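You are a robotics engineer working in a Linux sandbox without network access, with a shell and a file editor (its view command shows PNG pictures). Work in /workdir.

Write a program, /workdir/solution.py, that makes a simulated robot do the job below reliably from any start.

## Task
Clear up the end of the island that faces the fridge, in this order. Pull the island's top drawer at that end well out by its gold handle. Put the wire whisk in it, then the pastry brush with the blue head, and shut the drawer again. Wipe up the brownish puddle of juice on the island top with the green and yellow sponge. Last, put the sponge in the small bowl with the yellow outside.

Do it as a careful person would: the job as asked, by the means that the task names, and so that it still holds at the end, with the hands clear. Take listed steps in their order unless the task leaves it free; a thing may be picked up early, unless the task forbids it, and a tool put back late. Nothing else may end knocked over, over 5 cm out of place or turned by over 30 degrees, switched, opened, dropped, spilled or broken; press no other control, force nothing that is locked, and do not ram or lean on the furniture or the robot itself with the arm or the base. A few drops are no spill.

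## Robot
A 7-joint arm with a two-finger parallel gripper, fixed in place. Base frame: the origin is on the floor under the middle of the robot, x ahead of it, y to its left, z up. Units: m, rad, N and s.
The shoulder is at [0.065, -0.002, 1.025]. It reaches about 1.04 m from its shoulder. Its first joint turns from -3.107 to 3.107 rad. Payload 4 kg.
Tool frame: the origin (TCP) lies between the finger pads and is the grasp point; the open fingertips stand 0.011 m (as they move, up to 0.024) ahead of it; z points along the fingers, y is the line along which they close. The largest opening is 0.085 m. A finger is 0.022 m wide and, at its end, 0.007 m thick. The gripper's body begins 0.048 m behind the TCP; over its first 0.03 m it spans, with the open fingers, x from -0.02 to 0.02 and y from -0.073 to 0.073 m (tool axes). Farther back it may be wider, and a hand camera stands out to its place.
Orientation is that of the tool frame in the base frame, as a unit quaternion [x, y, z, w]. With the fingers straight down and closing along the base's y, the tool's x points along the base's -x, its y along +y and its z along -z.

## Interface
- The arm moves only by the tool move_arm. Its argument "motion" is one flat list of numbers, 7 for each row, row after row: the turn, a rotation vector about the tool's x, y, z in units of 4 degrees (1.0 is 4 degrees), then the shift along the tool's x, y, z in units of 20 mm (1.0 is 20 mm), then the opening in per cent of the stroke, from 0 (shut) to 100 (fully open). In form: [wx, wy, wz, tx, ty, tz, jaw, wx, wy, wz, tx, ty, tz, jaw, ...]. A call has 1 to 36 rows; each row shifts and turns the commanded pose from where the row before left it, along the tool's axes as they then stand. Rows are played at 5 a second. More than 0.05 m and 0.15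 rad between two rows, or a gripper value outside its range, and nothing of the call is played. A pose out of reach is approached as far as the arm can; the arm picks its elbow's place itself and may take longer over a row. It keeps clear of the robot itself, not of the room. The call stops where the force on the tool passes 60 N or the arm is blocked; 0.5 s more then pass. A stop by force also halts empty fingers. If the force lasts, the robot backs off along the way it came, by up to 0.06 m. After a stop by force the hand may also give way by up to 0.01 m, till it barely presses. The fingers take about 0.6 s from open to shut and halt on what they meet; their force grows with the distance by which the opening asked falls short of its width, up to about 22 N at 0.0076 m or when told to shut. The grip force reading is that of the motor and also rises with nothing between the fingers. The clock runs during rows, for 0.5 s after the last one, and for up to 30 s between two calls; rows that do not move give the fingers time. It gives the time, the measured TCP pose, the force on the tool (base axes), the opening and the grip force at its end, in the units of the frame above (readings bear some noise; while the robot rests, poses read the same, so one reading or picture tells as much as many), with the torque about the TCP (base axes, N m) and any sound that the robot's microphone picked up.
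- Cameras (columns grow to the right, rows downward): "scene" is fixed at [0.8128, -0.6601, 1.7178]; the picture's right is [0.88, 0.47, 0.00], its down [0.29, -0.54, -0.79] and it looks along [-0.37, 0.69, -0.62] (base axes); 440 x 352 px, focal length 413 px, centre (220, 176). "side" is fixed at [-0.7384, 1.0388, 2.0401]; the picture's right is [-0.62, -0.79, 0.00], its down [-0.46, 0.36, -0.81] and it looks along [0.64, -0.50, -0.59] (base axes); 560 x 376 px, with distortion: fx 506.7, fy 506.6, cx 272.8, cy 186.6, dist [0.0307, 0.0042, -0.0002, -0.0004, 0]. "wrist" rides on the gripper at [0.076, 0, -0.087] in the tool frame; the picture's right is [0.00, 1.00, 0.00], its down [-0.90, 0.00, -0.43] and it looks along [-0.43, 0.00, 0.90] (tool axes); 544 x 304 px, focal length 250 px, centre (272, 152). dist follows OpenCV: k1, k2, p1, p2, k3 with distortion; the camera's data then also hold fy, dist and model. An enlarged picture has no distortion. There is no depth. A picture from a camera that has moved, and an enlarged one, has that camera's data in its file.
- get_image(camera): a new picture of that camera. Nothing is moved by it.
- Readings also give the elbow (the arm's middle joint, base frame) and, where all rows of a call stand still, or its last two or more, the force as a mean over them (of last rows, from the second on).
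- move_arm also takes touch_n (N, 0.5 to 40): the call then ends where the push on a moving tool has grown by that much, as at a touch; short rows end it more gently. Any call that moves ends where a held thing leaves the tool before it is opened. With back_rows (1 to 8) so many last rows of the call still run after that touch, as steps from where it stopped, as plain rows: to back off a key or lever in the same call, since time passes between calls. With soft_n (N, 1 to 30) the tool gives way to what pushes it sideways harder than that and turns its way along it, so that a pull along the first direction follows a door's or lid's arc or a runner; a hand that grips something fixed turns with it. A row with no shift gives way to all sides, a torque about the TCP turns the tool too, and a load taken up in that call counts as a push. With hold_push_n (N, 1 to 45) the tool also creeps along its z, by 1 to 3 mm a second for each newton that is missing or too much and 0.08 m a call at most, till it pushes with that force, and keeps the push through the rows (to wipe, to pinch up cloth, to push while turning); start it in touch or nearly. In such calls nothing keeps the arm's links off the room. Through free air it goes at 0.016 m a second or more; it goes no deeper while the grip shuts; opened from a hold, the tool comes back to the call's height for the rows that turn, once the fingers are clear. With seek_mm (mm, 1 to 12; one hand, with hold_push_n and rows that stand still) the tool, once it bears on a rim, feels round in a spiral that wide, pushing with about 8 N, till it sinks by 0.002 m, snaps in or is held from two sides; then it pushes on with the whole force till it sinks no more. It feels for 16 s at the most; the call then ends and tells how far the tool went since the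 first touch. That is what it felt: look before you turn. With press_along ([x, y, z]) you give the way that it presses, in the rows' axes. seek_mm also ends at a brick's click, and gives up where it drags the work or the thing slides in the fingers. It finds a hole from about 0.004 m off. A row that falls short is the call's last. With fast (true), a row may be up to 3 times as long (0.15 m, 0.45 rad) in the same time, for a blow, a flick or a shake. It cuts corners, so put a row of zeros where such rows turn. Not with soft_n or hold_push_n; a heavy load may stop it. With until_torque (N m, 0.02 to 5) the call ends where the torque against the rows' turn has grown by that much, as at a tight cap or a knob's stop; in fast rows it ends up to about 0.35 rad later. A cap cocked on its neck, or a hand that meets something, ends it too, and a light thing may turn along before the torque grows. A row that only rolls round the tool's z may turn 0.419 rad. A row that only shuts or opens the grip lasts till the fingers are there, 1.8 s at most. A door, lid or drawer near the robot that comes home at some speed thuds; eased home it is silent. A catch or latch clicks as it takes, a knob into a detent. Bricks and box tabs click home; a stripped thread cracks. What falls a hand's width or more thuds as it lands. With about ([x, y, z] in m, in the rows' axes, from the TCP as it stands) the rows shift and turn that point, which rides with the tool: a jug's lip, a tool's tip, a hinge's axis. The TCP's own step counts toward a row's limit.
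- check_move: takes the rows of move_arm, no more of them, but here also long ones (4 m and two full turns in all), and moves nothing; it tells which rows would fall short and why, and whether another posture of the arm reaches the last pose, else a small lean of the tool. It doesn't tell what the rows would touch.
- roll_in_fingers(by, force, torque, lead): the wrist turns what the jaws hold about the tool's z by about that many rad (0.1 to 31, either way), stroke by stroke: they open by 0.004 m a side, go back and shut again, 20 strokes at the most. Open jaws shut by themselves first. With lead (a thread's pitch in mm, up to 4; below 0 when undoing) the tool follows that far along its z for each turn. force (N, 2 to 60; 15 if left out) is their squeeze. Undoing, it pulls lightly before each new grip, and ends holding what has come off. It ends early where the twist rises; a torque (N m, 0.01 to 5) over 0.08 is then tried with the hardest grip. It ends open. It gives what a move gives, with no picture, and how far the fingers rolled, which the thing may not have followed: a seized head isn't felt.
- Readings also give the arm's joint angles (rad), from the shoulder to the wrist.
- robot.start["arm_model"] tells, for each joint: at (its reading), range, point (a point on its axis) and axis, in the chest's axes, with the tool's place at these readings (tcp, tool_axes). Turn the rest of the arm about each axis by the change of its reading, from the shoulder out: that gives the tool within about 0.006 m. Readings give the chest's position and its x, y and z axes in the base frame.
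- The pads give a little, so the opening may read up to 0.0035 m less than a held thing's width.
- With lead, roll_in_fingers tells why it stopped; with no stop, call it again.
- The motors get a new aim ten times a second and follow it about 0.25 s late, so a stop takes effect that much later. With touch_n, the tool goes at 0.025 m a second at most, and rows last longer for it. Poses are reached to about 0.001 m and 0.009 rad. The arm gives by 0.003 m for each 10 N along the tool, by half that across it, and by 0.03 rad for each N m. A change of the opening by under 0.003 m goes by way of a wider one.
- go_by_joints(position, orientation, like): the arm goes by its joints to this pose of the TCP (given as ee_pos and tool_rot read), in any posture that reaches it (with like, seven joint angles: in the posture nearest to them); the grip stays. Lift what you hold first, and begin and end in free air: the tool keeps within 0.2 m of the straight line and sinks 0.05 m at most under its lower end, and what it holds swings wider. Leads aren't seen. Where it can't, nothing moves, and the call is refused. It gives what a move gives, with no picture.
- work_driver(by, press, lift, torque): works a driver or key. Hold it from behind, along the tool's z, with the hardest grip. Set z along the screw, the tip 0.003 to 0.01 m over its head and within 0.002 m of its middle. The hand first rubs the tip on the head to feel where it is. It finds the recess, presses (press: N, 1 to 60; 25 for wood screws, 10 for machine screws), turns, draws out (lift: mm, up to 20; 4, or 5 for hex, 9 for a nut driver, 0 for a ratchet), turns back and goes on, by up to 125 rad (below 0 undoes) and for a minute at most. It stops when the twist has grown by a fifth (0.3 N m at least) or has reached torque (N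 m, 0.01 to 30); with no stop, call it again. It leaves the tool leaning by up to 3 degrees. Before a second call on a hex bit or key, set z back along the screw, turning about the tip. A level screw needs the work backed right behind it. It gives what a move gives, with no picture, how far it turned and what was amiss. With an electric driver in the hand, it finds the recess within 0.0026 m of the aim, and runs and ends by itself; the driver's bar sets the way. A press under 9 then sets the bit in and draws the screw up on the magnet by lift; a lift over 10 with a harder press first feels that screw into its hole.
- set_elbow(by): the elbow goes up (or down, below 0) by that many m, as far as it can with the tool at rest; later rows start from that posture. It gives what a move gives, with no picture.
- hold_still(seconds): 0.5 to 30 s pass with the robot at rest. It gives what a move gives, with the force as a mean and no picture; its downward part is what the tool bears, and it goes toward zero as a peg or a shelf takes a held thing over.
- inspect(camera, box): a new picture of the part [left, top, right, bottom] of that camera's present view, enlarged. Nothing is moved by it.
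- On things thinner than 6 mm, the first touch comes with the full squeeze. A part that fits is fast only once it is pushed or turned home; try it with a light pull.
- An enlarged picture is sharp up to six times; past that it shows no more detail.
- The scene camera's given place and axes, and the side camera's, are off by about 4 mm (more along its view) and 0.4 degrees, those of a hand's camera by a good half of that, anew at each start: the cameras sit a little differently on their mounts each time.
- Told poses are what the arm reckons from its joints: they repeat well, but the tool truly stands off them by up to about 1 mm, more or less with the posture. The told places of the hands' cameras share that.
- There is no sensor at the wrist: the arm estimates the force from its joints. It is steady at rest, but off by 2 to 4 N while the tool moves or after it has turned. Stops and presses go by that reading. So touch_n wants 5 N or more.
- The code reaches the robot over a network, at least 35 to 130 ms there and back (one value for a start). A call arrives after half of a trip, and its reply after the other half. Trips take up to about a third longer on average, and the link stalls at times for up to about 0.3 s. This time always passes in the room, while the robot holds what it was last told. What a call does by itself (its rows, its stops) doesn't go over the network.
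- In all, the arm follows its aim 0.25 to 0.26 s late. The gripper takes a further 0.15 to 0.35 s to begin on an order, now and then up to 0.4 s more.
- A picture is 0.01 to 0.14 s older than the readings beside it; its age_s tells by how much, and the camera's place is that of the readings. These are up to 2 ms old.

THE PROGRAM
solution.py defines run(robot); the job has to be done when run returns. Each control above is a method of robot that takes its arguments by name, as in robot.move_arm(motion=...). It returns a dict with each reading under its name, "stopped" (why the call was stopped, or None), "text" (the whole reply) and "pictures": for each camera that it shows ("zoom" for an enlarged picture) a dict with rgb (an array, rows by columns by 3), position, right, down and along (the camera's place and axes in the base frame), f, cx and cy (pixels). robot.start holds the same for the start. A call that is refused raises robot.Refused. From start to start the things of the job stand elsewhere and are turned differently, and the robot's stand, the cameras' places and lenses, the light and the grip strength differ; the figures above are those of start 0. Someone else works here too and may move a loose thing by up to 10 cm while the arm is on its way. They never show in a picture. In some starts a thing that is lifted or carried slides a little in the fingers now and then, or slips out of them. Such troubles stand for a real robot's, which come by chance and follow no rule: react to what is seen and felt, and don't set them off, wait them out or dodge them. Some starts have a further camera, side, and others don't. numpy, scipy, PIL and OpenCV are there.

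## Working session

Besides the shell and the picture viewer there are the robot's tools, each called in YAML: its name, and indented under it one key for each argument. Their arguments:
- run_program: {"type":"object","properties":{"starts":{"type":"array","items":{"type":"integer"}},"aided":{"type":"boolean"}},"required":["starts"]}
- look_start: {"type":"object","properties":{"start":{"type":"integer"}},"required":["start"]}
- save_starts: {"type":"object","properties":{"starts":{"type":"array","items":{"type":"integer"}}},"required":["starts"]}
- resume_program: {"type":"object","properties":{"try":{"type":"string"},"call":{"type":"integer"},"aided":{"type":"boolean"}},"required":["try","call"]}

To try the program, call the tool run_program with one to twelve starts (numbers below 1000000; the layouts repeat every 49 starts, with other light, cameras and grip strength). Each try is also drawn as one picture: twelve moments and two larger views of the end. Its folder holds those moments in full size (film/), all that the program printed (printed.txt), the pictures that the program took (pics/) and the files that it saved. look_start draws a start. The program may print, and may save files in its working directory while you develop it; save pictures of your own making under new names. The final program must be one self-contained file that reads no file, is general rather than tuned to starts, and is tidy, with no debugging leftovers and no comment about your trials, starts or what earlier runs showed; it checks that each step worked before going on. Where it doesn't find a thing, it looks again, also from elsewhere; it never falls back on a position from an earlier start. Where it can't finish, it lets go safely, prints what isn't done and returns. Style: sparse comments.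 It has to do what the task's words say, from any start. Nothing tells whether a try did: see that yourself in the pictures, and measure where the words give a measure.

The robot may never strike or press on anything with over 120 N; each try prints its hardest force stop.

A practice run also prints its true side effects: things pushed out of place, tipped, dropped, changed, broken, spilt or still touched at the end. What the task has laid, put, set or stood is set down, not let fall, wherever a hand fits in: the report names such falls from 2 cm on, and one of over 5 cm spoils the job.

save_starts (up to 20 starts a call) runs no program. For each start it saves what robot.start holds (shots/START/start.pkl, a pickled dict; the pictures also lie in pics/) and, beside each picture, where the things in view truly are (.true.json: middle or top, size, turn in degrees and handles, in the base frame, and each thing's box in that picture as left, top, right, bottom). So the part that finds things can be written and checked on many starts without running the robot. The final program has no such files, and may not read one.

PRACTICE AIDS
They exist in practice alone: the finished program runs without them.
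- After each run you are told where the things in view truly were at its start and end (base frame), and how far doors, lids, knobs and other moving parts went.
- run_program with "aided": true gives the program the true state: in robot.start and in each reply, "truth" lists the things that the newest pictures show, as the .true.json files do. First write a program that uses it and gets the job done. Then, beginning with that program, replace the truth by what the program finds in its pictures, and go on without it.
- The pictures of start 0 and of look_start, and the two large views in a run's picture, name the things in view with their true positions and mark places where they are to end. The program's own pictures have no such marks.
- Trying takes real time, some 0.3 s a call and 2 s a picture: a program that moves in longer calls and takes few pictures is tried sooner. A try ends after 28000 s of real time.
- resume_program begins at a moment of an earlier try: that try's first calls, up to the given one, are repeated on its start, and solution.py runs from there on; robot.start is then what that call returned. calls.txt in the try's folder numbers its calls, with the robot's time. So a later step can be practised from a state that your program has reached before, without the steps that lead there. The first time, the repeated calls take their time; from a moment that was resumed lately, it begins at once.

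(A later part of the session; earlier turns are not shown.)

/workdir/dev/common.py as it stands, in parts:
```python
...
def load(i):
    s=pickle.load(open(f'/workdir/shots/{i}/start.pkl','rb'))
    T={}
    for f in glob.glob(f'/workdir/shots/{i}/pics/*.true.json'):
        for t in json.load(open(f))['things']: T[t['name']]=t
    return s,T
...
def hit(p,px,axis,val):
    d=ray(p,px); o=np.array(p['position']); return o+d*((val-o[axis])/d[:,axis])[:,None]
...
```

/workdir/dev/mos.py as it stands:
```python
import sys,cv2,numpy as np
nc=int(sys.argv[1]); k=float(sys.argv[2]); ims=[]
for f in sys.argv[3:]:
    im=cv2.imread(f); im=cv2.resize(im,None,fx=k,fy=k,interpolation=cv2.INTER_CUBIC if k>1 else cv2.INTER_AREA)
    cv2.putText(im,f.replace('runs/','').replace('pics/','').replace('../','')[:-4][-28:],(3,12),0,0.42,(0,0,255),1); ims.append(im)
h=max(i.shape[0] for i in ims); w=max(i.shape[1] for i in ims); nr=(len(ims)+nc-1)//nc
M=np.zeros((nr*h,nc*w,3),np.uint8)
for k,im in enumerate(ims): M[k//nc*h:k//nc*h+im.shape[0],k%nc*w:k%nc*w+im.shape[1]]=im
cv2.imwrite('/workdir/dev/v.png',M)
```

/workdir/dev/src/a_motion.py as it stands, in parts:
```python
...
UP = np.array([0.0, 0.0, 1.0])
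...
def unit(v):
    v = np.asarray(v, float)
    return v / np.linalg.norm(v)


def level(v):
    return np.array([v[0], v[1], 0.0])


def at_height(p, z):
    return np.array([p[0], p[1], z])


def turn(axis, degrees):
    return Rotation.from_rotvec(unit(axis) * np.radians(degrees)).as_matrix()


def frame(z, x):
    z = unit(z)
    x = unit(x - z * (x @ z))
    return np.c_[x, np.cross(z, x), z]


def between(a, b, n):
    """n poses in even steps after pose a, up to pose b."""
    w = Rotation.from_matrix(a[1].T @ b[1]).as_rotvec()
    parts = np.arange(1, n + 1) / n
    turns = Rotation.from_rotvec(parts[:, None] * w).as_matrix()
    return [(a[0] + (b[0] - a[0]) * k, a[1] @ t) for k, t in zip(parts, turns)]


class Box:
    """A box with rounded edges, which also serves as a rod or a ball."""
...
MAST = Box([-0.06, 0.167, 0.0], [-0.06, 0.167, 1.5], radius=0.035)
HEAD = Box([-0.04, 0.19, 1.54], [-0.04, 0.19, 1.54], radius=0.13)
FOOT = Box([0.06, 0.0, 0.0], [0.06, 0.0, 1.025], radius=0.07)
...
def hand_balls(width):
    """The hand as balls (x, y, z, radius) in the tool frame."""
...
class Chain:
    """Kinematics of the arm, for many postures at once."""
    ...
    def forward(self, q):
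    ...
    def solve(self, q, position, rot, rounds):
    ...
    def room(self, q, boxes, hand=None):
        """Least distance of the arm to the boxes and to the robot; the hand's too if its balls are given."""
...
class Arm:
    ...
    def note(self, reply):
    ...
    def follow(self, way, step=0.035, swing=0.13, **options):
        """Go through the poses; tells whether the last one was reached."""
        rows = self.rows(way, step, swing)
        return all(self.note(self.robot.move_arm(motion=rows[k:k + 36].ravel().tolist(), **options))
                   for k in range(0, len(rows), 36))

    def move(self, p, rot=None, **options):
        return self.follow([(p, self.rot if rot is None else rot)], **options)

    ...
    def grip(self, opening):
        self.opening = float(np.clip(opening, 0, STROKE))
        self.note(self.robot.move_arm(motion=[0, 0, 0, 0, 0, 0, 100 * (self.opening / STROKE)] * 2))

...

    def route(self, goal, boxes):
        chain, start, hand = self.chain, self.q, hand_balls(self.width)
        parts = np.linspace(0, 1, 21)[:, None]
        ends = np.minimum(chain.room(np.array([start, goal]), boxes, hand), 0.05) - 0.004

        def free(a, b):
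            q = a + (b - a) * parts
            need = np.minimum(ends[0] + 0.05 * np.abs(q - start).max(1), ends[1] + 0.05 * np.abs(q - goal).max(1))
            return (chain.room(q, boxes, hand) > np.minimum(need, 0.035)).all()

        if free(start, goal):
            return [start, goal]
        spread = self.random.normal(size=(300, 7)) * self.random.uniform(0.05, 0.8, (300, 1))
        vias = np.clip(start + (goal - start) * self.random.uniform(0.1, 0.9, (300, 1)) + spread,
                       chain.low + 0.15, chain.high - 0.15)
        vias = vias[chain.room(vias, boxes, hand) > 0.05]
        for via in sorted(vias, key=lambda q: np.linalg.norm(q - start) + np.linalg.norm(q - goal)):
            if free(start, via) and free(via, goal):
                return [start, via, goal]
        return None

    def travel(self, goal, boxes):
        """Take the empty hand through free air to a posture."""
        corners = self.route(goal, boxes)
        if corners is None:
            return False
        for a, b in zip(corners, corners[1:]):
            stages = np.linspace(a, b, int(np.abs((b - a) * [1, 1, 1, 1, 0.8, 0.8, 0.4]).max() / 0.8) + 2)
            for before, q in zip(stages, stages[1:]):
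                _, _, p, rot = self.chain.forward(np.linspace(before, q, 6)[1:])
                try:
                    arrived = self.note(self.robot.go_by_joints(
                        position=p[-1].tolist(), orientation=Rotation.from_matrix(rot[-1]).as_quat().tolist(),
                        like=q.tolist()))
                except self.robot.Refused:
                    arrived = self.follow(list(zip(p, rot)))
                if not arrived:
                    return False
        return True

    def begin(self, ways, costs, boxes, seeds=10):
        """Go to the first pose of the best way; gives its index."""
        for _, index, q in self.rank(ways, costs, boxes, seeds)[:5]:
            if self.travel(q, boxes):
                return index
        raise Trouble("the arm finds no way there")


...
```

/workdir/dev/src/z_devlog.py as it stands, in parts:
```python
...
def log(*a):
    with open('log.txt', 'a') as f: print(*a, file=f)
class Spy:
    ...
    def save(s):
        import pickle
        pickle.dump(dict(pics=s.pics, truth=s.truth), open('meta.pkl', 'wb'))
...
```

run_program:
  starts: [0,2,7,10,11,16,22,31,38,41,45,13]
  aided: true

```text
start 0: the program ran to its end; ended at 66 s after 32 calls; force stops 0; side effects: sponge was laid on the spill, not wiped over it; picture: runs/009_start0/film.png
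truly, at the start (base frame, m): left top drawer middle [0.581, 0.132, 0.766], slid to 0.0 (shut 0.0, open 0.46); whisk middle [0.462, 0.532, 0.937], turned -112.0 degrees; pastry brush middle [0.235, 0.259, 0.916], turned -33.0 degrees; sponge middle [0.342, 0.342, 0.926]; cereal bowl middle [0.697, 0.376, 0.944], turned 57.0 degrees
truly, at the end (base frame, m): left top drawer middle [0.581, 0.132, 0.766], slid to 0.0 (shut 0.0, open 0.46); whisk middle [0.462, 0.532, 0.937], turned -112.0 degrees; pastry brush middle [0.235, 0.259, 0.916], turned -33.0 degrees; sponge middle [0.342, 0.342, 0.926]; cereal bowl middle [0.697, 0.376, 0.944], turned 57.0 degrees
truly, parts that move: left top drawer slides from 0 (shut) to 460 (open) mm: 0 at the start, 0 to 0 on the way, 0 at the end; kitchen scale tare button slides from 0 (shut) to 2 (open) mm: -0 at the start, -0 to -0 on the way, -0 at the end; dial turns from 0 (shut) to 355 (open) degrees: 0 at the start, 0 to 0 on the way, 0 at the end

start 2: the program ran to its end; ended at 39 s after 24 calls; force stops 0; side effects: sponge was laid on the spill, not wiped over it; picture: runs/009_start2/film.png
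truly, at the start (base frame, m): left top drawer middle [0.468, 0.554, 0.766], slid to 0.0 (shut 0.0, open 0.46); whisk middle [0.136, 0.741, 0.937], turned 71.0 degrees; pastry brush middle [0.291, 0.414, 0.916], turned 92.0 degrees; sponge middle [0.154, 0.508, 0.926]; cereal bowl middle [0.392, 0.76, 0.944], turned -173.0 degrees
truly, at the end (base frame, m): left top drawer middle [0.468, 0.554, 0.766], slid to 0.0 (shut 0.0, open 0.46); whisk middle [0.136, 0.741, 0.937], turned 71.0 degrees; pastry brush middle [0.291, 0.414, 0.916], turned 92.0 degrees; sponge middle [0.154, 0.508, 0.926]; cereal bowl middle [0.392, 0.76, 0.944], turned -173.0 degrees
truly, parts that move: left top drawer slides from 0 (shut) to 460 (open) mm: 0 at the start, 0 to 0 on the way, 0 at the end; kitchen scale tare button slides from 0 (shut) to 2 (open) mm: -0 at the start, -0 to -0 on the way, -0 at the end

start 7: the program ran to its end; ended at 35 s after 22 calls; force stops 0; side effects: sponge was laid on the spill, not wiped over it; picture: runs/009_start7/film.png
truly, at the start (base frame, m): left top drawer middle [0.518, 0.604, 0.766], slid to 0.0 (shut 0.0, open 0.46); whisk middle [0.17, 0.82, 0.937], turned 90.0 degrees; pastry brush middle [0.172, 0.464, 0.916], turned -27.0 degrees; sponge middle [0.276, 0.6, 0.926]; cereal bowl middle [0.312, 0.86, 0.944], turned 97.0 degrees
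truly, at the end (base frame, m): left top drawer middle [0.518, 0.604, 0.766], slid to 0.0 (shut 0.0, open 0.46); whisk middle [0.17, 0.82, 0.937], turned 90.0 degrees; pastry brush middle [0.172, 0.464, 0.916], turned -27.0 degrees; sponge middle [0.276, 0.6, 0.926]; cereal bowl middle [0.312, 0.86, 0.944], turned 97.0 degrees
truly, parts that move: left top drawer slides from 0 (shut) to 460 (open) mm: 0 at the start, 0 to 0 on the way, 0 at the end; kitchen scale tare button slides from 0 (shut) to 2 (open) mm: -0 at the start, -0 to -0 on the way, -0 at the end

start 10: the program crashed; ended at 0 s after 0 calls; force stops 0; side effects: sponge was laid on the spill, not wiped over it; picture: runs/009_start10/film.png
truly, at the start (base frame, m): left top drawer middle [0.368, 0.554, 0.766], slid to 0.0 (shut 0.0, open 0.46); whisk middle [0.003, 0.696, 0.937], turned 74.0 degrees; pastry brush middle [0.149, 0.457, 0.916], turned -178.0 degrees; sponge middle [0.025, 0.386, 0.926]; cereal bowl middle [0.18, 0.785, 0.944], turned -107.0 degrees
truly, at the end (base frame, m): left top drawer middle [0.368, 0.554, 0.766], slid to 0.0 (shut 0.0, open 0.46); whisk middle [0.003, 0.696, 0.937], turned 74.0 degrees; pastry brush middle [0.149, 0.457, 0.916], turned -178.0 degrees; sponge middle [0.025, 0.386, 0.926]; cereal bowl middle [0.18, 0.785, 0.944], turned -107.0 degrees
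truly, parts that move: left top drawer slides from 0 (shut) to 460 (open) mm: 0 at the start, 0 to 0 on the way, 0 at the end
Traceback (most recent call last):
  File "solution.py", line 331, in run
    look('s1',c+out*.2,.42,rough); look('s2',c,.42,rough); look('s3',c-out*.08-left*.15,.42,rough)
    ~~~~^^^^^^^^^^^^^^^^^^^^^^^^^
  File "solution.py", line 328, in look
    i=a.begin(ways,costs,boxes,4); robot.tag=tag; log(tag,i//9,i%9,a.p-ways[i][0][0])
  File "solution.py", line 279, in begin
    raise Trouble("the arm finds no way there")
<run_path>.Trouble: the arm finds no way there

start 11: the program ran to its end; ended at 31 s after 21 calls; force stops 0; side effects: sponge was laid on the spill, not wiped over it; picture: runs/009_start11/film.png
truly, at the start (base frame, m): left top drawer middle [0.793, -0.151, 0.766], slid to 0.0 (shut 0.0, open 0.46); whisk middle [0.622, 0.21, 0.937], turned 41.0 degrees; pastry brush middle [0.595, -0.059, 0.916], turned 141.0 degrees; sponge middle [0.535, -0.148, 0.926]; cereal bowl middle [0.832, 0.142, 0.944], turned -68.0 degrees
truly, at the end (base frame, m): left top drawer middle [0.793, -0.151, 0.766], slid to 0.0 (shut 0.0, open 0.46); whisk middle [0.622, 0.21, 0.937], turned 41.0 degrees; pastry brush middle [0.595, -0.059, 0.916], turned 141.0 degrees; sponge middle [0.535, -0.148, 0.926]; cereal bowl middle [0.832, 0.142, 0.944], turned -68.0 degrees
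truly, parts that move: left top drawer slides from 0 (shut) to 460 (open) mm: 0 at the start, 0 to 0 on the way, 0 at the end; kitchen scale tare button slides from 0 (shut) to 2 (open) mm: -0 at the start, -0 to -0 on the way, -0 at the end

start 16: the program ran to its end; ended at 33 s after 21 calls; force stops 0; side effects: sponge was laid on the spill, not wiped over it; picture: runs/009_start16/film.png
truly, at the start (base frame, m): left top drawer middle [0.568, 0.554, 0.766], slid to 0.0 (shut 0.0, open 0.46); whisk middle [0.18, 0.767, 0.937], turned -90.0 degrees; pastry brush middle [0.235, 0.473, 0.916], turned -178.0 degrees; sponge middle [0.486, 0.48, 0.926]; cereal bowl middle [0.356, 0.783, 0.944], turned -10.0 degrees
truly, at the end (base frame, m): left top drawer middle [0.568, 0.554, 0.766], slid to 0.0 (shut 0.0, open 0.46); whisk middle [0.18, 0.767, 0.937], turned -90.0 degrees; pastry brush middle [0.235, 0.473, 0.916], turned -178.0 degrees; sponge middle [0.486, 0.48, 0.926]; cereal bowl middle [0.356, 0.783, 0.944], turned -10.0 degrees
truly, parts that move: left top drawer slides from 0 (shut) to 460 (open) mm: 0 at the start, 0 to 0 on the way, 0 at the end; kitchen scale tare button slides from 0 (shut) to 2 (open) mm: -0 at the start, -0 to -0 on the way, -0 at the end

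start 22: the program ran to its end; ended at 41 s after 21 calls; force stops 0; side effects: sponge was laid on the spill, not wiped over it; picture: runs/009_start22/film.png
truly, at the start (base frame, m): left top drawer middle [0.722, 0.203, 0.766], slid to 0.0 (shut 0.0, open 0.46); whisk middle [0.633, 0.589, 0.937], turned -144.0 degrees; pastry brush middle [0.384, 0.294, 0.916], turned 146.0 degrees; sponge middle [0.449, 0.455, 0.926]; cereal bowl middle [0.802, 0.432, 0.944], turned 142.0 degrees
truly, at the end (base frame, m): left top drawer middle [0.722, 0.203, 0.766], slid to 0.0 (shut 0.0, open 0.46); whisk middle [0.633, 0.589, 0.937], turned -144.0 degrees; pastry brush middle [0.384, 0.294, 0.916], turned 146.0 degrees; sponge middle [0.449, 0.455, 0.926]; cereal bowl middle [0.802, 0.432, 0.944], turned 142.0 degrees
truly, parts that move: left top drawer slides from 0 (shut) to 460 (open) mm: 0 at the start, 0 to 0 on the way, 0 at the end; kitchen scale tare button slides from 0 (shut) to 2 (open) mm: -0 at the start, -0 to -0 on the way, -0 at the end

start 31: the program ran to its end; ended at 58 s after 32 calls; force stops 0; side effects: sponge was laid on the spill, not wiped over it; picture: runs/009_start31/film.png
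truly, at the start (base frame, m): left top drawer middle [0.722, -0.01, 0.766], slid to 0.0 (shut 0.0, open 0.46); whisk middle [0.549, 0.298, 0.937], turned -152.0 degrees; pastry brush middle [0.438, 0.127, 0.916], turned -45.0 degrees; sponge middle [0.415, 0.056, 0.926]; cereal bowl middle [0.795, 0.291, 0.944], turned -140.0 degrees
truly, at the end (base frame, m): left top drawer middle [0.722, -0.01, 0.766], slid to 0.0 (shut 0.0, open 0.46); whisk middle [0.549, 0.298, 0.937], turned -152.0 degrees; pastry brush middle [0.438, 0.127, 0.916], turned -45.0 degrees; sponge middle [0.415, 0.056, 0.926]; cereal bowl middle [0.795, 0.291, 0.944], turned -140.0 degrees
truly, parts that move: left top drawer slides from 0 (shut) to 460 (open) mm: 0 at the start, 0 to 0 on the way, 0 at the end; kitchen scale tare button slides from 0 (shut) to 2 (open) mm: -0 at the start, -0 to -0 on the way, -0 at the end

start 38: the program ran to its end; ended at 49 s after 27 calls; force stops 0; side effects: sponge was laid on the spill, not wiped over it; picture: runs/009_start38/film.png
truly, at the start (base frame, m): left top drawer middle [0.793, 0.062, 0.766], slid to 0.0 (shut 0.0, open 0.46); whisk middle [0.7, 0.46, 0.937], turned 45.0 degrees; pastry brush middle [0.435, 0.26, 0.916], turned 42.0 degrees; sponge middle [0.495, 0.146, 0.926]; cereal bowl middle [0.866, 0.297, 0.944], turned 30.0 degrees
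truly, at the end (base frame, m): left top drawer middle [0.793, 0.062, 0.766], slid to 0.0 (shut 0.0, open 0.46); whisk middle [0.7, 0.46, 0.937], turned 45.0 degrees; pastry brush middle [0.435, 0.26, 0.916], turned 42.0 degrees; sponge middle [0.495, 0.146, 0.926]; cereal bowl middle [0.866, 0.297, 0.944], turned 30.0 degrees
truly, parts that move: left top drawer slides from 0 (shut) to 460 (open) mm: 0 at the start, 0 to 0 on the way, 0 at the end; kitchen scale tare button slides from 0 (shut) to 2 (open) mm: -0 at the start, -0 to -0 on the way, -0 at the end

start 41: the program ran to its end; ended at 52 s after 25 calls; force stops 0; side effects: sponge was laid on the spill, not wiped over it; picture: runs/009_start41/film.png
truly, at the start (base frame, m): left top drawer middle [0.654, -0.268, 0.766], slid to 0.0 (shut 0.0, open 0.46); whisk middle [0.87, 0.08, 0.937], turned 0.0 degrees; pastry brush middle [0.523, 0.058, 0.916], turned -56.0 degrees; sponge middle [0.804, -0.017, 0.926]; cereal bowl middle [0.874, -0.224, 0.944], turned 112.0 degrees
truly, at the end (base frame, m): left top drawer middle [0.654, -0.268, 0.766], slid to 0.0 (shut 0.0, open 0.46); whisk middle [0.87, 0.08, 0.937], turned 0.0 degrees; pastry brush middle [0.523, 0.058, 0.916], turned -56.0 degrees; sponge middle [0.804, -0.017, 0.926]; cereal bowl middle [0.874, -0.224, 0.944], turned 112.0 degrees
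truly, parts that move: left top drawer slides from 0 (shut) to 460 (open) mm: 0 at the start, 0 to 0 on the way, 0 at the end; kitchen scale tare button slides from 0 (shut) to 2 (open) mm: -0 at the start, -0 to -0 on the way, -0 at the end; dial turns from 0 (shut) to 355 (open) degrees: 0 at the start, 0 to 0 on the way, 0 at the end; blender speed dial turns from 0 (shut) to 120 (open) degrees: 0 at the start, 0 to 0 on the way, 0 at the end

start 45: the program ran to its end; ended at 67 s after 29 calls; force stops 0; side effects: sponge was laid on the spill, not wiped over it; picture: runs/009_start45/film.png
truly, at the start (base frame, m): left top drawer middle [0.318, 0.504, 0.766], slid to 0.0 (shut 0.0, open 0.46); whisk middle [-0.009, 0.655, 0.937], turned -179.0 degrees; pastry brush middle [0.176, 0.345, 0.916], turned -3.0 degrees; sponge middle [0.257, 0.451, 0.926]; cereal bowl middle [0.281, 0.729, 0.944], turned -93.0 degrees
truly, at the end (base frame, m): left top drawer middle [0.318, 0.504, 0.766], slid to 0.0 (shut 0.0, open 0.46); whisk middle [-0.009, 0.655, 0.937], turned -179.0 degrees; pastry brush middle [0.176, 0.345, 0.916], turned -3.0 degrees; sponge middle [0.257, 0.451, 0.926]; cereal bowl middle [0.281, 0.729, 0.944], turned -93.0 degrees
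truly, parts that move: left top drawer slides from 0 (shut) to 460 (open) mm: 0 at the start, 0 to 0 on the way, 0 at the end; kitchen scale tare button slides from 0 (shut) to 2 (open) mm: -0 at the start, -0 to -0 on the way, -0 at the end; dial turns from 0 (shut) to 355 (open) degrees: 0 at the start, 0 to 0 on the way, 0 at the end

start 13: the program crashed; ended at 0 s after 0 calls; force stops 0; side effects: sponge was laid on the spill, not wiped over it; picture: runs/009_start13/film.png
truly, at the start (base frame, m): left top drawer middle [0.652, 0.132, 0.766], slid to 0.0 (shut 0.0, open 0.46); whisk middle [0.559, 0.53, 0.937], turned 45.0 degrees; pastry brush middle [0.429, 0.281, 0.916], turned -150.0 degrees; sponge middle [0.479, 0.137, 0.926]; cereal bowl middle [0.767, 0.344, 0.944], turned 132.0 degrees
truly, at the end (base frame, m): left top drawer middle [0.652, 0.132, 0.766], slid to 0.0 (shut 0.0, open 0.46); whisk middle [0.559, 0.53, 0.937], turned 45.0 degrees; pastry brush middle [0.429, 0.281, 0.916], turned -150.0 degrees; sponge middle [0.479, 0.137, 0.926]; cereal bowl middle [0.767, 0.344, 0.944], turned 132.0 degrees
truly, parts that move: left top drawer slides from 0 (shut) to 460 (open) mm: 0 at the start, 0 to 0 on the way, 0 at the end
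Traceback (most recent call last):
  File "solution.py", line 331, in run
    look('s1',c+out*.2,.42,rough); look('s2',c,.42,rough); look('s3',c-out*.08-left*.15,.42,rough)
    ~~~~^^^^^^^^^^^^^^^^^^^^^^^^^
  File "solution.py", line 328, in look
    i=a.begin(ways,costs,boxes,4); robot.tag=tag; log(tag,i//9,i%9,a.p-ways[i][0][0])
  File "solution.py", line 279, in begin
    raise Trouble("the arm finds no way there")
<run_path>.Trouble: the arm finds no way there
```

```bash
cd /workdir; grep -h REFUSED runs/009*/log.txt | cut -c1-250 | sort | uniq -c; python3 - <<'E'
import re,glob,numpy as np
for f in sorted(glob.glob('runs/00[89]*/log.txt')):
    t0=0;q0=None
    for l in open(f):
        m=re.match(r'#(\d+) ([\d.]+) (go_b|move).* q \[(.*?)\] (?:dq ([\d.]+))?',l)
        if m:
            t=float(m[2]); q=np.array(m[4].split(),float)
            if q0 is not None and (t-t0>4.5 or float(m[5] or 0)>.12): print(f[5:16],m[1],m[3],round(t-t0,1),q0,q,m[5])
            t0=t;q0=q
E
```

```text
      1 REFUSED go_by_joints {} it found no way there; nothing moved
008_start34 19 go_b 6.0 [ 1.27  0.82 -0.14  0.65  0.13  1.12 -0.04] [ 0.79  0.43  0.46  1.35 -0.28  1.4  -1.79] 0.02
008_start5/ 2 go_b 4.8 [ 0.64  0.27 -0.33  1.17  0.16  1.45  1.25] [ 0.97  0.51 -0.46  0.86  0.3   1.27 -0.14] 0.04
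009_start0/ 17 move 4.8 [ 0.8   0.58  0.02  0.97 -0.22  1.33  0.69] [ 0.09  0.99 -0.45  0.53 -1.24  1.04  0.41] None
009_start0/ 21 go_b 3.7 [ 0.65 -0.27  0.04  1.99 -0.27  1.22  0.96] [ 1.08 -0.03  0.2   1.79  0.01  1.04 -0.01] 0.16
009_start0/ 27 go_b 5.4 [ 0.6   0.74  0.21  0.68 -0.16  1.4   0.06] [-0.19  0.47  0.44  1.27 -0.32  1.28 -1.21] 0.01
009_start22 2 go_b 4.8 [ 0.87  0.43  0.11  1.27 -0.17  1.37  1.32] [ 0.65  0.35 -0.26  1.07  0.13  1.18 -0.07] 0.01
009_start22 11 go_b 5.8 [ 0.86  0.69  0.14  0.89 -0.13  1.02  0.07] [ 0.3   0.19 -0.13  1.56 -0.32  1.34  1.43] 0.05
009_start22 17 go_b 5.4 [ 0.55  0.82  0.08  0.65 -0.08  1.13  0.03] [ 0.11  0.53  0.5   1.   -0.48  1.2  -1.54] 0.04
009_start38 14 go_b 5.6 [ 0.67  0.59  0.1   1.08 -0.09  0.93  0.06] [ 0.15  0.23 -0.17  1.5  -0.3   1.34  1.4 ] 0.05
009_start41 22 go_b 5.3 [-2.31  0.91 -1.16  1.98 -0.13  0.81  2.56] [-2.11  0.88 -0.74  1.97 -0.42  1.    1.06] 0.02
009_start41 23 go_b 5.1 [-2.11  0.88 -0.74  1.97 -0.42  1.    1.06] [-1.9   0.86 -0.33  1.96 -0.68  1.2  -0.46] 0.05
009_start41 24 go_b 5.3 [-1.9   0.86 -0.33  1.96 -0.68  1.2  -0.46] [-1.75  0.85  0.02  1.95 -0.92  1.36 -2.01] 0.00
009_start45 2 go_b 6.2 [ 0.52  0.39  0.11  1.36 -0.16  1.77  2.  ] [ 0.86  0.52 -0.2   0.7  -0.16  1.63  0.11] 0.01
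009_start45 18 go_b 4.7 [ 1.24  0.64 -0.28  0.97 -0.26  1.34  0.74] [ 0.51  0.22 -0.45  1.53 -0.23  1.51  1.89] 0.00
009_start45 25 go_b 5.0 [ 1.27  0.83 -0.    0.49  0.    1.48  0.  ] [ 0.64  0.45  0.26  1.18 -0.08  1.5  -1.37] 0.01
```

```bash
cd /workdir/dev; python3 - <<'E'
s=open('src/a_motion.py').read()
a=s.index("    def route(self"); b=s.index("    def begin(self")
s=s[:a]+'''    def route(self, goal, boxes):
        """Corner postures of a clear path to the goal, from two random trees that grow toward each other."""
        chain, start, hand = self.chain, self.q, hand_balls(self.width)
        ends = chain.room(np.array([start, goal]), boxes, hand) - 0.004

        def free(a, b):
            q = np.linspace(a, b, int(np.abs(b - a).max() / 0.04) + 2)
            need = np.minimum(ends[0] + 0.04 * np.abs(q - start).max(1), ends[1] + 0.04 * np.abs(q - goal).max(1))
            return (chain.room(q, boxes, hand) > np.minimum(need, 0.035)).all()

        def nearest(tree, q):
            return min(tree, key=lambda branch: np.abs(branch[-1] - q).sum())

        path, trees = [start, goal], [[[start]], [[goal]]]
        for k in range(0 if free(start, goal) else 1500):
            path = None
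            aim = start + (goal - start) * self.random.uniform() + self.random.normal(0, 0.3 + k / 800, 7)
            aim = np.clip(aim, chain.low + 0.15, chain.high - 0.15)
            branch = nearest(trees[k % 2], aim)
            new = branch[-1] + (aim - branch[-1]) * min(1, 0.4 / np.linalg.norm(aim - branch[-1]))
            if free(branch[-1], new):
                trees[k % 2].append(branch + [new])
                other = nearest(trees[1 - k % 2], new)
                if free(new, other[-1]):
                    path = (branch + [new] + other[::-1])[::-1 if k % 2 else 1]
                    break
        if path is None:
            return None
        path = [q for a, b in zip(path, path[1:]) for q in np.linspace(a, b, 5)[1:]]
        corners = [start]
        while path:
            k = next(k for k in range(len(path) - 1, -1, -1) if k == 0 or free(corners[-1], path[k]))
            corners.append(path[k])
            path = path[k + 1:]
        return corners

    def settle(self, q):
        """Take up the posture q, which is close by."""
        _, _, p, rot = self.chain.forward(q)
        try:
            return self.note(self.robot.go_by_joints(
                position=p[0].tolist(), orientation=Rotation.from_matrix(rot[0]).as_quat().tolist(), like=q.tolist()))
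        except self.robot.Refused:
            return np.linalg.norm(self.p - p[0]) < 0.01

    def travel(self, goal, boxes):
        """Take the empty hand through free air to a posture."""
        corners = self.route(goal, boxes)
        if corners is None:
            return False
        for a, b in zip(corners, corners[1:]):
            stages = np.linspace(a, b, int(np.abs((b - a) * [1, 1, 1, 1, 0.8, 0.8, 0.4]).max() / 0.8) + 2)
            for before, q in zip(stages, stages[1:]):
                _, _, p, rot = self.chain.forward(np.linspace(before, q, 5)[1:])
                arrived = self.follow(list(zip(p, rot)))
                if self.stopped or ((not arrived or np.abs(self.q - q).max() > 0.12) and not self.settle(q)):
                    return False
        return True

'''+s[b:]
s=s.replace("radius=0.13)","radius=0.12)")
open('src/a_motion.py','w').write(s)
E
cat > e4.py <<'E'
def run(robot):
    robot=Spy(robot); a=Arm(robot); T=robot.truth; d=T['left top drawer']
    h=np.array(d['handles'][0]); v=-unit(d['axis']); u=np.cross(v,UP); B=np.c_[u,v,UP]; O=level(h)
    W=lambda x,y,z: O+u*x+v*y+UP*z
    L=lambda: (a.p-O)@B
    boxes=[Box([-.43,.005,0],[3,.9,.96],O,B),Box([-.43,.62,0],[3,.9,1.15],O,B)]
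    z=v*np.cos(.5)-UP*np.sin(.5); ways=[]
    for sd in (1,-1):
        R=frame(z,sd*u); ways.append([(h-z*.1,R),(h,R),(h-v*.2,R)])
    a.grip(.04); R=ways[a.begin(ways,[0,0],boxes)][0][1]
    a.move(h-z*.003,R); a.grip(0); a.move(a.p-v*.25,step=.02); a.grip(.04); a.move(a.p-z*.08)
    robot.get_image(camera='scene'); now=T['left top drawer']['now']; print('now',now)
    boxes.append(Box([-.41,-.27,.7],[.41,0.1,.88],O,B))
    a.grip(0); ways=[[(W(-.15,-.1,1.0),frame(-UP,sd*u)),(W(-.15,-.1,.8),frame(-UP,sd*u))] for sd in (1,-1)]
    R=ways[a.begin(ways,[0,0],boxes)][0][1]
    def zoom():
        for c in ('side','scene'):
            p=robot.start['pictures'][c]; X=a.p+UP*.09-p['position']; x=X@p['right']/(X@p['along'])*p['f']+p['cx']; y=X@p['down']/(X@p['along'])*p['f']+p['cy']
            H,Wd=p['rgb'].shape[:2]; x=int(np.clip(x,56,Wd-56)); y=int(np.clip(y,45,H-45))
            robot.inspect(camera=c,box=[x-56,y-45,x+56,y+45])
    def probe(name,p0,dp):
        a.follow([(at_height(a.p,.97),R),(at_height(p0,.97),R),(p0,R)]); a.move(p0+dp,R,step=.002,touch_n=6); print(name,L(),a.force,bool(a.stopped)); a.move(p0,R)
    probe('top',W(-.1,.06,.945),-UP*.03)
    probe('front top',W(-.15,-now+.037,.915),-UP*.04)
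    probe('inner wall top',W(-.15,-now+.047+.019,.89),-UP*.07)
    probe('floor',W(-.15,-.1,.78),-UP*.03)
    probe('edge',W(-.15,-.02,.928),v*.04)
    probe('side wall top',W(-.37,-.1,.89),-UP*.06)
    a.follow([(at_height(a.p,1.0),R),(W(-.15,-.1,1.0),R)]); a.grip(.022); zoom(); a.grip(.085); zoom()
    robot.get_image(camera='wrist'); a.move(W(-.15,-.2,1.1)); robot.get_image(camera='wrist'); a.move(W(-.15,0.0,1.1)); robot.get_image(camera='wrist')
    print('now',T['left top drawer']['now'])
    c=np.array(T['sponge']['corners']); e=unit(level(max([c[1]-c[0],c[2]-c[1]],key=np.linalg.norm))); g=at_height(T['sponge']['centre'],.91+.011+.019)
    ways=[[(g+UP*.2,frame(-UP,sd*e)@turn([0,1,0],25)),(g,frame(-UP,sd*e)@turn([0,1,0],25))] for sd in (1,-1)]
    R=ways[a.begin(ways,[0,0],boxes)][0][1]
    print('sponge at call',robot.n)
    a.move(g+UP*.04,R); a.move(g,R,step=.01); a.grip(0); print('w',a.width); a.move(g+UP*.05); robot.get_image(camera='wrist'); zoom()
    robot.save()
E
cat src/a_motion.py src/z_devlog.py e4.py > ../solution.py
```

```text
(no output)
```

run_program:
  starts: [9]
  aided: true

```text
start 9: the program ran to its end; ended at 96 s after 55 calls; force stops 0; side effects: sponge is still touched; sponge was laid on the spill, not wiped over it; picture: runs/010_start9/film.png
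truly, at the start (base frame, m): left top drawer middle [0.618, 0.504, 0.766], slid to 0.0 (shut 0.0, open 0.46); whisk middle [0.27, 0.72, 0.937], turned 90.0 degrees; pastry brush middle [0.319, 0.368, 0.916], turned -20.0 degrees; sponge middle [0.307, 0.492, 0.926]; cereal bowl middle [0.502, 0.732, 0.944], turned 149.0 degrees
truly, at the end (base frame, m): left top drawer middle [0.618, 0.254, 0.766], slid to 0.2504 (shut 0.0, open 0.46); whisk middle [0.27, 0.72, 0.937], turned 90.0 degrees; pastry brush middle [0.319, 0.368, 0.916], turned -20.0 degrees; sponge middle [0.307, 0.497, 0.95]; cereal bowl middle [0.502, 0.732, 0.944], turned 149.0 degrees
truly, parts that move: left top drawer slides from 0 (shut) to 460 (open) mm: 0 at the start, 0 to 252.8 on the way, 250.4 at the end; right pantry door turns from 0 (shut) to 105 (open) degrees: 0 at the start, 0 to 0 on the way, 0 at the end; left pantry door turns from 0 (shut) to 95 (open) degrees: 0 at the start, 0 to 0 on the way, 0 at the end
now 0.2495
top [-0.1002  0.0601  0.9338] [0.4 1.1 2. ] True
front top [-0.1494 -0.2119  0.8889] [-0.4 -0.9  1.4] True
inner wall top [-0.1494 -0.1824  0.8536] [-0.4  3.   1.3] True
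floor [-0.1509 -0.1003  0.766 ] [1.1 0.7 0.2] True
edge [-0.1497  0.006   0.9284] [ 0.5 -1.5 -0.8] True
side wall top [-0.3705 -0.1002  0.8592] [-0.8 -1.3  0.1] True
now 0.2504
sponge at call 48
w 0.016
```

```bash
cd /workdir; grep -E "^#(2|3|4|5|6|7|8|9) " runs/010_start9/log.txt | cut -c1-200; tail -22 runs/010_start9/log.txt | cut -c1-170; python3 dev/mos.py 4 0.9 $(ls runs/010_start9/pics/*.png | tail -10)
```

```text
#2 4.1 move 10  [0.508, 0.2641, 1.0691] F [-1.3, -2.1, 2.2] w 0.0405 0.0 q [ 0.44  0.47  0.2   1.24 -0.44  1.45  1.92]  
#3 5.9 go_b 0  [0.5086, 0.263, 1.0691] F [-1.4, -3.7, 1.8] w 0.0405 0.0 q [ 0.2   0.48 -0.21  1.23 -0.25  1.4   1.78] dq 0.00 
#4 8.9 move 12  [0.7051, 0.1264, 0.9205] F [-2.4, -4.7, 3.4] w 0.0405 0.1 q [-0.19  0.85 -0.12  1.25 -0.78  1.04  1.34]  
#5 10.6 go_b 0  [0.7056, 0.1243, 0.9213] F [-0.8, -3.5, 3.5] w 0.0405 0.2 q [-0.34  0.89 -0.43  1.23 -0.49  0.95  1.17] dq 0.01 
#6 12.8 move 8  [0.6178, 0.1822, 0.8422] F [-0.2, -4.8, 1.4] w 0.0405 0.0 q [-0.39  1.11 -0.43  1.4  -0.8   1.05  0.69]  
#7 14.2 go_b 0  [0.6179, 0.1821, 0.8427] F [-1.3, -3.9, 1.8] w 0.0405 0.0 q [-0.48  1.17 -0.63  1.38 -0.59  0.97  0.56] dq 0.00 
#8 15.5 move 3  [0.6199, 0.2638, 0.7971] F [-0.8, -9.4, 5.5] w 0.0409 0.8 q [-0.36  1.26 -0.66  1.39 -0.64  0.8   0.59]  
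#9 17.2 move 2  [0.6179, 0.2677, 0.7959] F [-2.7, -3.5, 2.3] w 0.0137 38.1 q [-0.36  1.27 -0.67  1.4  -0.65  0.79  0.6 ]  mean force: [-1.48, -5.77, 3.4]
#34 73.4 move 1  [0.2479, 0.1706, 0.8906] F [0.0, 0.4, -2.9] w 0.0 28.0 q [ 0.52  0.14 -0.23  2.32  0.05  0.69 -0.79]  
#35 76.2 move 11  [0.4686, 0.1687, 0.9978] F [-2.4, 0.0, -2.0] w 0.0 27.9 q [ 0.33  0.37 -0.09  1.56  0.04  1.22 -0.43]  
#36 77.6 move 2  [0.4688, 0.1684, 0.9989] F [-1.3, -0.3, -1.7] w 0.022 0.1 q [ 0.33  0.37 -0.09  1.56  0.04  1.22 -0.44]  mean force: [-1.52, 0.05, -2.3]
#37 inspect {'camera': 'side', 'box': [221, 138, 333, 228]}
#38 inspect {'camera': 'scene', 'box': [91, 122, 203, 212]}
#39 79.7 move 2  [0.4688, 0.1685, 0.999] F [-1.4, 0.1, -1.4] w 0.0851 0.0 q [ 0.33  0.37 -0.09  1.56  0.04  1.22 -0.44]  mean force: [-1.42, -0.05, -1.59]
#40 inspect {'camera': 'side', 'box': [221, 138, 333, 228]}
#41 inspect {'camera': 'scene', 'box': [91, 122, 203, 212]}
#42 get_image {'camera': 'wrist'}
#43 81.6 move 5  [0.4679, 0.0699, 1.0998] F [-1.1, -0.6, -1.5] w 0.0851 0.0 q [ 0.14  0.24 -0.04  1.4   0.01  1.5  -0.19]  
#44 get_image {'camera': 'wrist'}
#45 83.7 move 6  [0.467, 0.2702, 1.0995] F [0.4, -0.7, -1.6] w 0.0851 0.0 q [ 0.51  0.44 -0.13  1.13  0.06  1.59 -0.64]  
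#46 get_image {'camera': 'wrist'}
#47 86.5 move 10  [0.306, 0.4919, 1.14] F [0.1, -1.0, -1.6] w 0.0851 0.1 q [ 0.88  0.28 -0.39  1.34  0.26  1.13 -0.37]  
#48 87.7 go_b 0  [0.3071, 0.4921, 1.1399] F [0.7, -2.0, -2.7] w 0.0851 0.0 q [ 0.8   0.3  -0.52  1.33  0.32  1.14 -0.41] dq 0.02 
#49 89.3 move 5  [0.307, 0.492, 0.9797] F [-1.1, -0.8, -1.5] w 0.0851 0.0 q [ 0.85  0.4  -0.43  1.72  0.46  0.67 -0.6 ]  
#50 90.7 move 4  [0.3073, 0.4923, 0.9405] F [-0.9, -0.9, -0.7] w 0.0851 0.1 q [ 0.88  0.45 -0.38  1.78  0.52  0.56 -0.65]  
#51 94.1 move 2  [0.3067, 0.4925, 0.9471] F [-1.1, -1.6, 8.2] w 0.016 34.9 q [ 0.89  0.44 -0.38  1.78  0.52  0.57 -0.66]  mean force: [-0.65, -1.03, 4.91]
#52 95.6 move 2  [0.3071, 0.4915, 0.9839] F [-0.1, 0.2, -2.9] w 0.0051 28.4 q [ 0.85  0.4  -0.43  1.71  0.45  0.69 -0.58]  
#53 get_image {'camera': 'wrist'}
#54 inspect {'camera': 'side', 'box': [207, 76, 319, 166]}
#55 inspect {'camera': 'scene', 'box': [197, 84, 309, 174]}
```

View /workdir/dev/v.png

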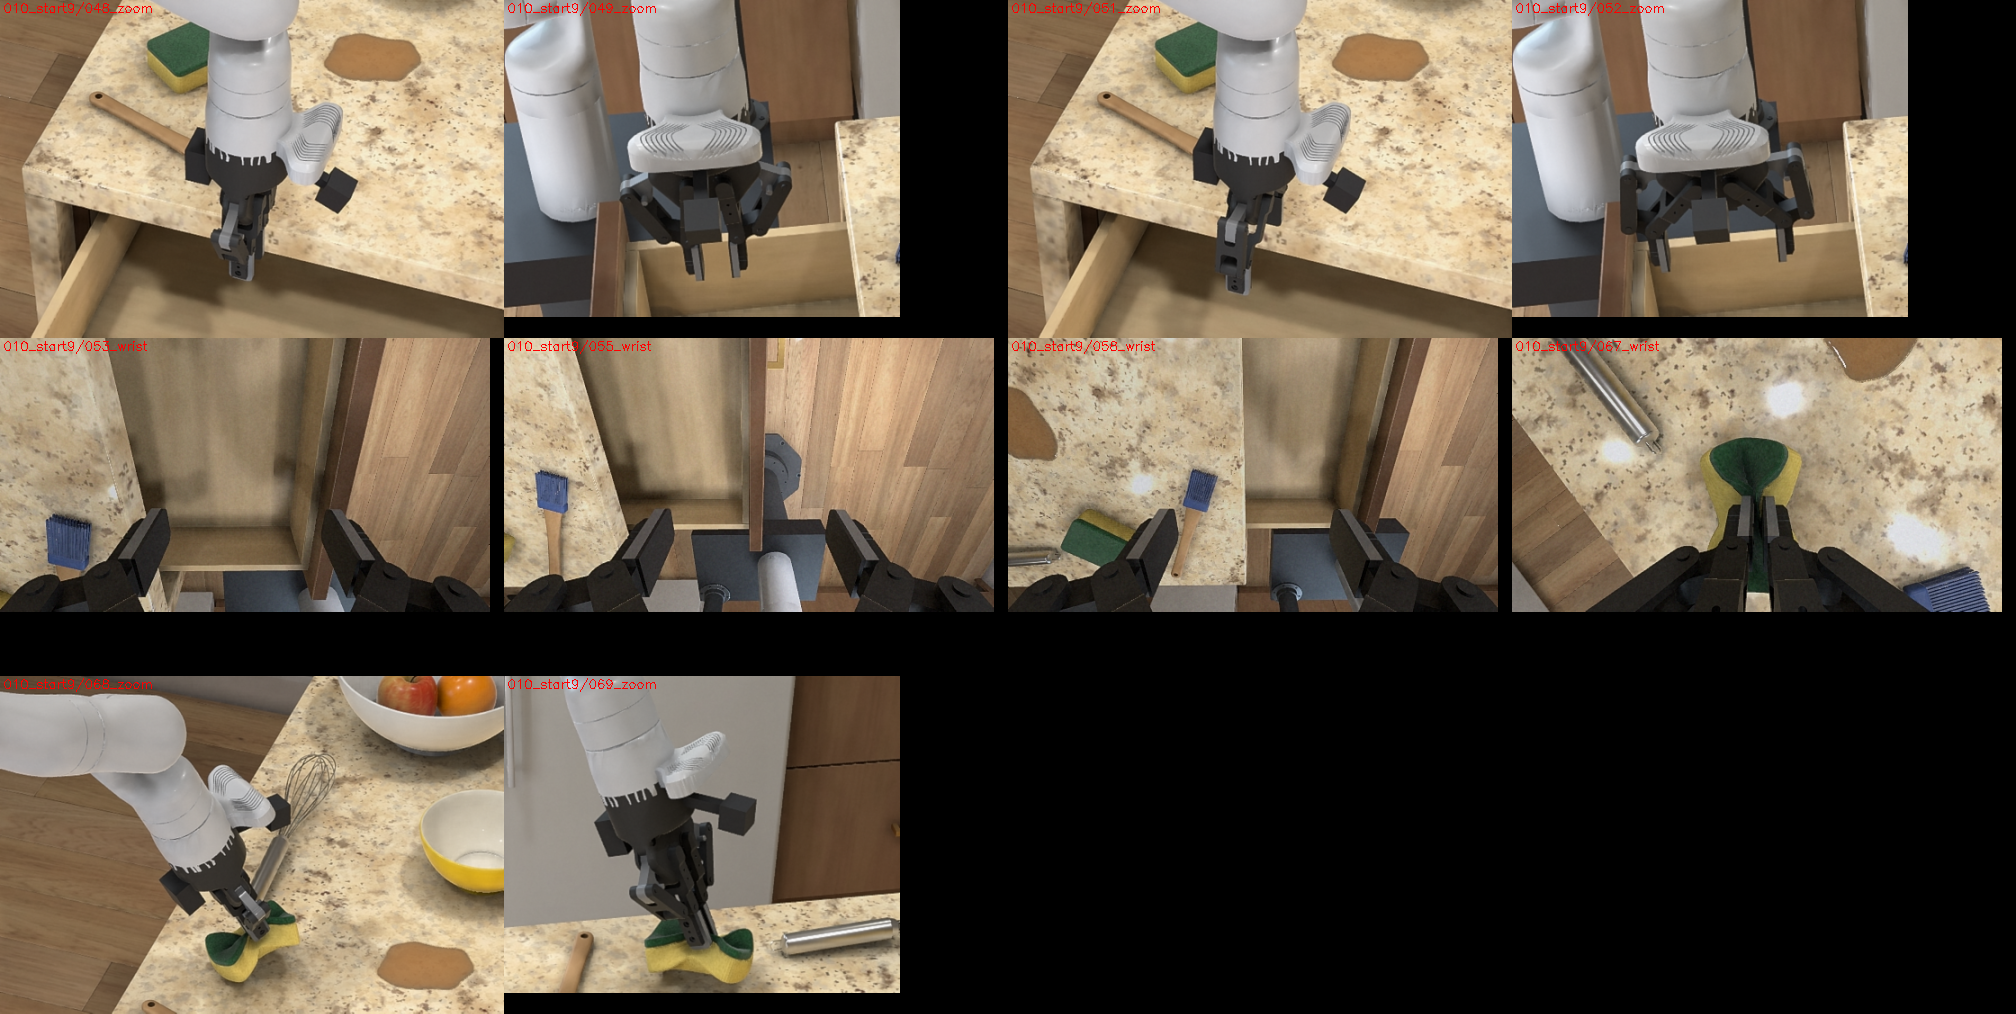

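```bash
cd /workdir/dev; python3 -c "
from common import *
s,T=load(9); print(hit(s['pictures']['wrist'],[[451,184],[430,184],[473,184],[451,163],[451,206]],2,0.91))
exec(open('src/a_motion.py').read())
c=Chain(s)
for q0,q1 in [([0.33,0.37,-0.09,1.56,0.04,1.22,-0.44],[0.14,0.24,-0.04,1.4,0.01,1.5,-0.19]),([0.14,0.24,-0.04,1.4,0.01,1.5,-0.19],[0.51,0.44,-0.13,1.13,0.06,1.59,-0.64]),([0.8,0.3,-0.52,1.33,0.32,1.14,-0.41],[0.88,0.45,-0.38,1.78,0.52,0.56,-0.65]),(s['joint angles'],[0.44,0.47,0.2,1.24,-0.44,1.45,1.92]),([0.2,0.48,-0.21,1.23,-0.25,1.4,1.78],[-0.19,0.85,-0.12,1.25,-0.78,1.04,1.34])]:
    _,_,p,R=c.forward(np.array([q0,q1])); q=np.array([q0])
    for pp,RR in between((p[0],R[0]),(p[1],R[1]),10): q,e=c.solve(q,pp,RR,5)
    print(q[0]-q1)
"
cat > e5.py <<'E'
def run(robot):
    robot=Spy(robot); a=Arm(robot); R=a.rot.copy(); e=unit(level(R[:,0]))
    def zoom():
        for c in ('scene',):
            p=robot.get_image(camera=c)['pictures'][c]; X=a.p-p['position']; x=X@p['right']/(X@p['along'])*p['f']+p['cx']; y=X@p['down']/(X@p['along'])*p['f']+p['cy']
            H,Wd=p['rgb'].shape[:2]; x=int(np.clip(x,40,Wd-40)); y=int(np.clip(y,32,H-32))
            robot.inspect(camera=c,box=[x-40,y-32,x+40,y+32])
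    g=np.array([.307,.492,.942])
    a.move(g+UP*.04,R); a.move(g,R,step=.01); a.grip(0.032); a.move(g+UP*.04,R); robot.get_image(camera='wrist')
    P=np.array([0.47,0.545,.942])
    a.move(P-e*.05+UP*.04,R)
    for dz in (.004,0,-.003,-.006,-.009):
        a.move(P-e*.05+UP*dz,R,step=.01); print(dz,a.p,a.force)
    zoom(); a.move(P-e*.05-UP*.004,R)
    a.move(P+e*.05-UP*.004,R,step=.01); print(a.p,a.force); zoom()
    a.move(P+e*.05+UP*.04,R); a.move(P-e*.09+UP*.09,R); robot.get_image(camera='wrist'); zoom()
E
cat src/a_motion.py src/z_devlog.py e5.py > ../solution.py
```

```text
[[0.484 0.561 0.91 ]
 [0.484 0.521 0.91 ]
 [0.484 0.602 0.91 ]
 [0.439 0.547 0.91 ]
 [0.535 0.577 0.91 ]]
[ 0.002 -0.     0.003  0.    -0.001 -0.     0.001]
[-0.001  0.    -0.002 -0.     0.001  0.    -0.001]
[-0.006  0.001 -0.008 -0.     0.007  0.002 -0.006]
[ 0.014  0.001  0.023  0.001 -0.01   0.004  0.008]
[ 0.02  -0.003  0.04   0.001 -0.032  0.015  0.017]
```

```bash
cd /workdir/dev; sed -i 's/0.47,0.545/0.485,0.561/' e5.py; cat src/a_motion.py src/z_devlog.py e5.py > ../solution.py
```

```text
(no output)
```

resume_program:
  try: "010_start9"
  call: 48
  aided: true

```text
start 9: the program ran to its end; ended at 109 s after 22 calls; force stops 0; side effects: sponge is still touched; picture: runs/011_start9/film.png
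truly, at the start (base frame, m): left top drawer middle [0.618, 0.504, 0.766], slid to 0.0 (shut 0.0, open 0.46); whisk middle [0.27, 0.72, 0.937], turned 90.0 degrees; pastry brush middle [0.319, 0.368, 0.916], turned -20.0 degrees; sponge middle [0.307, 0.492, 0.926]; cereal bowl middle [0.502, 0.732, 0.944], turned 149.0 degrees
truly, at the end (base frame, m): left top drawer middle [0.618, 0.254, 0.766], slid to 0.2504 (shut 0.0, open 0.46); whisk middle [0.27, 0.72, 0.937], turned 90.0 degrees; pastry brush middle [0.319, 0.368, 0.916], turned -20.0 degrees; sponge middle [0.432, 0.49, 1.008]; cereal bowl middle [0.502, 0.732, 0.944], turned 149.0 degrees
truly, parts that move: left top drawer slides from 0 (shut) to 460 (open) mm: 0 at the start, 0 to 252.8 on the way, 250.4 at the end; right pantry door turns from 0 (shut) to 105 (open) degrees: 0 at the start, 0 to 0 on the way, 0 at the end; left pantry door turns from 0 (shut) to 95 (open) degrees: 0 at the start, 0 to 0 on the way, 0 at the end; kitchen scale tare button slides from 0 (shut) to 2 (open) mm: -0 at the start, -0 to -0 on the way, -0 at the end
0.004 [0.4551 0.5213 0.9482] [-0.1 -1.3  2.9]
0 [0.4552 0.5217 0.945 ] [-0.2 -0.8  6.3]
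-0.003 [0.455 0.522 0.942] [-1.3 -0.9  9.7]
-0.006 [0.4549 0.522  0.94  ] [-1.3 -1.8 13.2]
-0.009 [0.4555 0.5221 0.9384] [-0.8 -0.8 19.8]
[0.5122 0.5955 0.9354] [ -7.2 -12.3  18.8]
```

```bash
cd /workdir; d=$(ls -d runs/011*); cut -c1-120 $d/log.txt | grep move | head -5; python3 dev/mos.py 3 0.9 $(ls $d/pics/*.png | grep -E "wrist|zoom" | tail -5)
```

```text
#1 89.2 move 5  [0.3065, 0.4929, 0.9826] F [-0.9, -0.9, -1.2] w 0.0851 0.1 q [ 0.85  0.4  -0.43  1.71  0.46  0.68 -0.59]
#2 90.9 move 5  [0.3072, 0.4906, 0.9415] F [-0.1, -0.5, -0.8] w 0.0851 0.0 q [ 0.89  0.45 -0.37  1.79  0.52  0.56 -0.66]
#3 93.6 move 2  [0.3069, 0.4915, 0.9457] F [0.0, -0.6, 4.7] w 0.0333 10.0 q [ 0.89  0.44 -0.38  1.78  0.52  0.58 -0.66] 
#4 95.1 move 2  [0.3079, 0.4917, 0.9779] F [-0.7, -1.0, -2.2] w 0.034 7.2 q [ 0.84  0.41 -0.43  1.72  0.45  0.68 -0.58] 
#6 97.2 move 5  [0.4549, 0.5205, 0.9835] F [0.0, -0.8, -1.5] w 0.034 7.7 q [ 0.66  0.62 -0.45  1.35  0.4   0.8  -0.28]  
```

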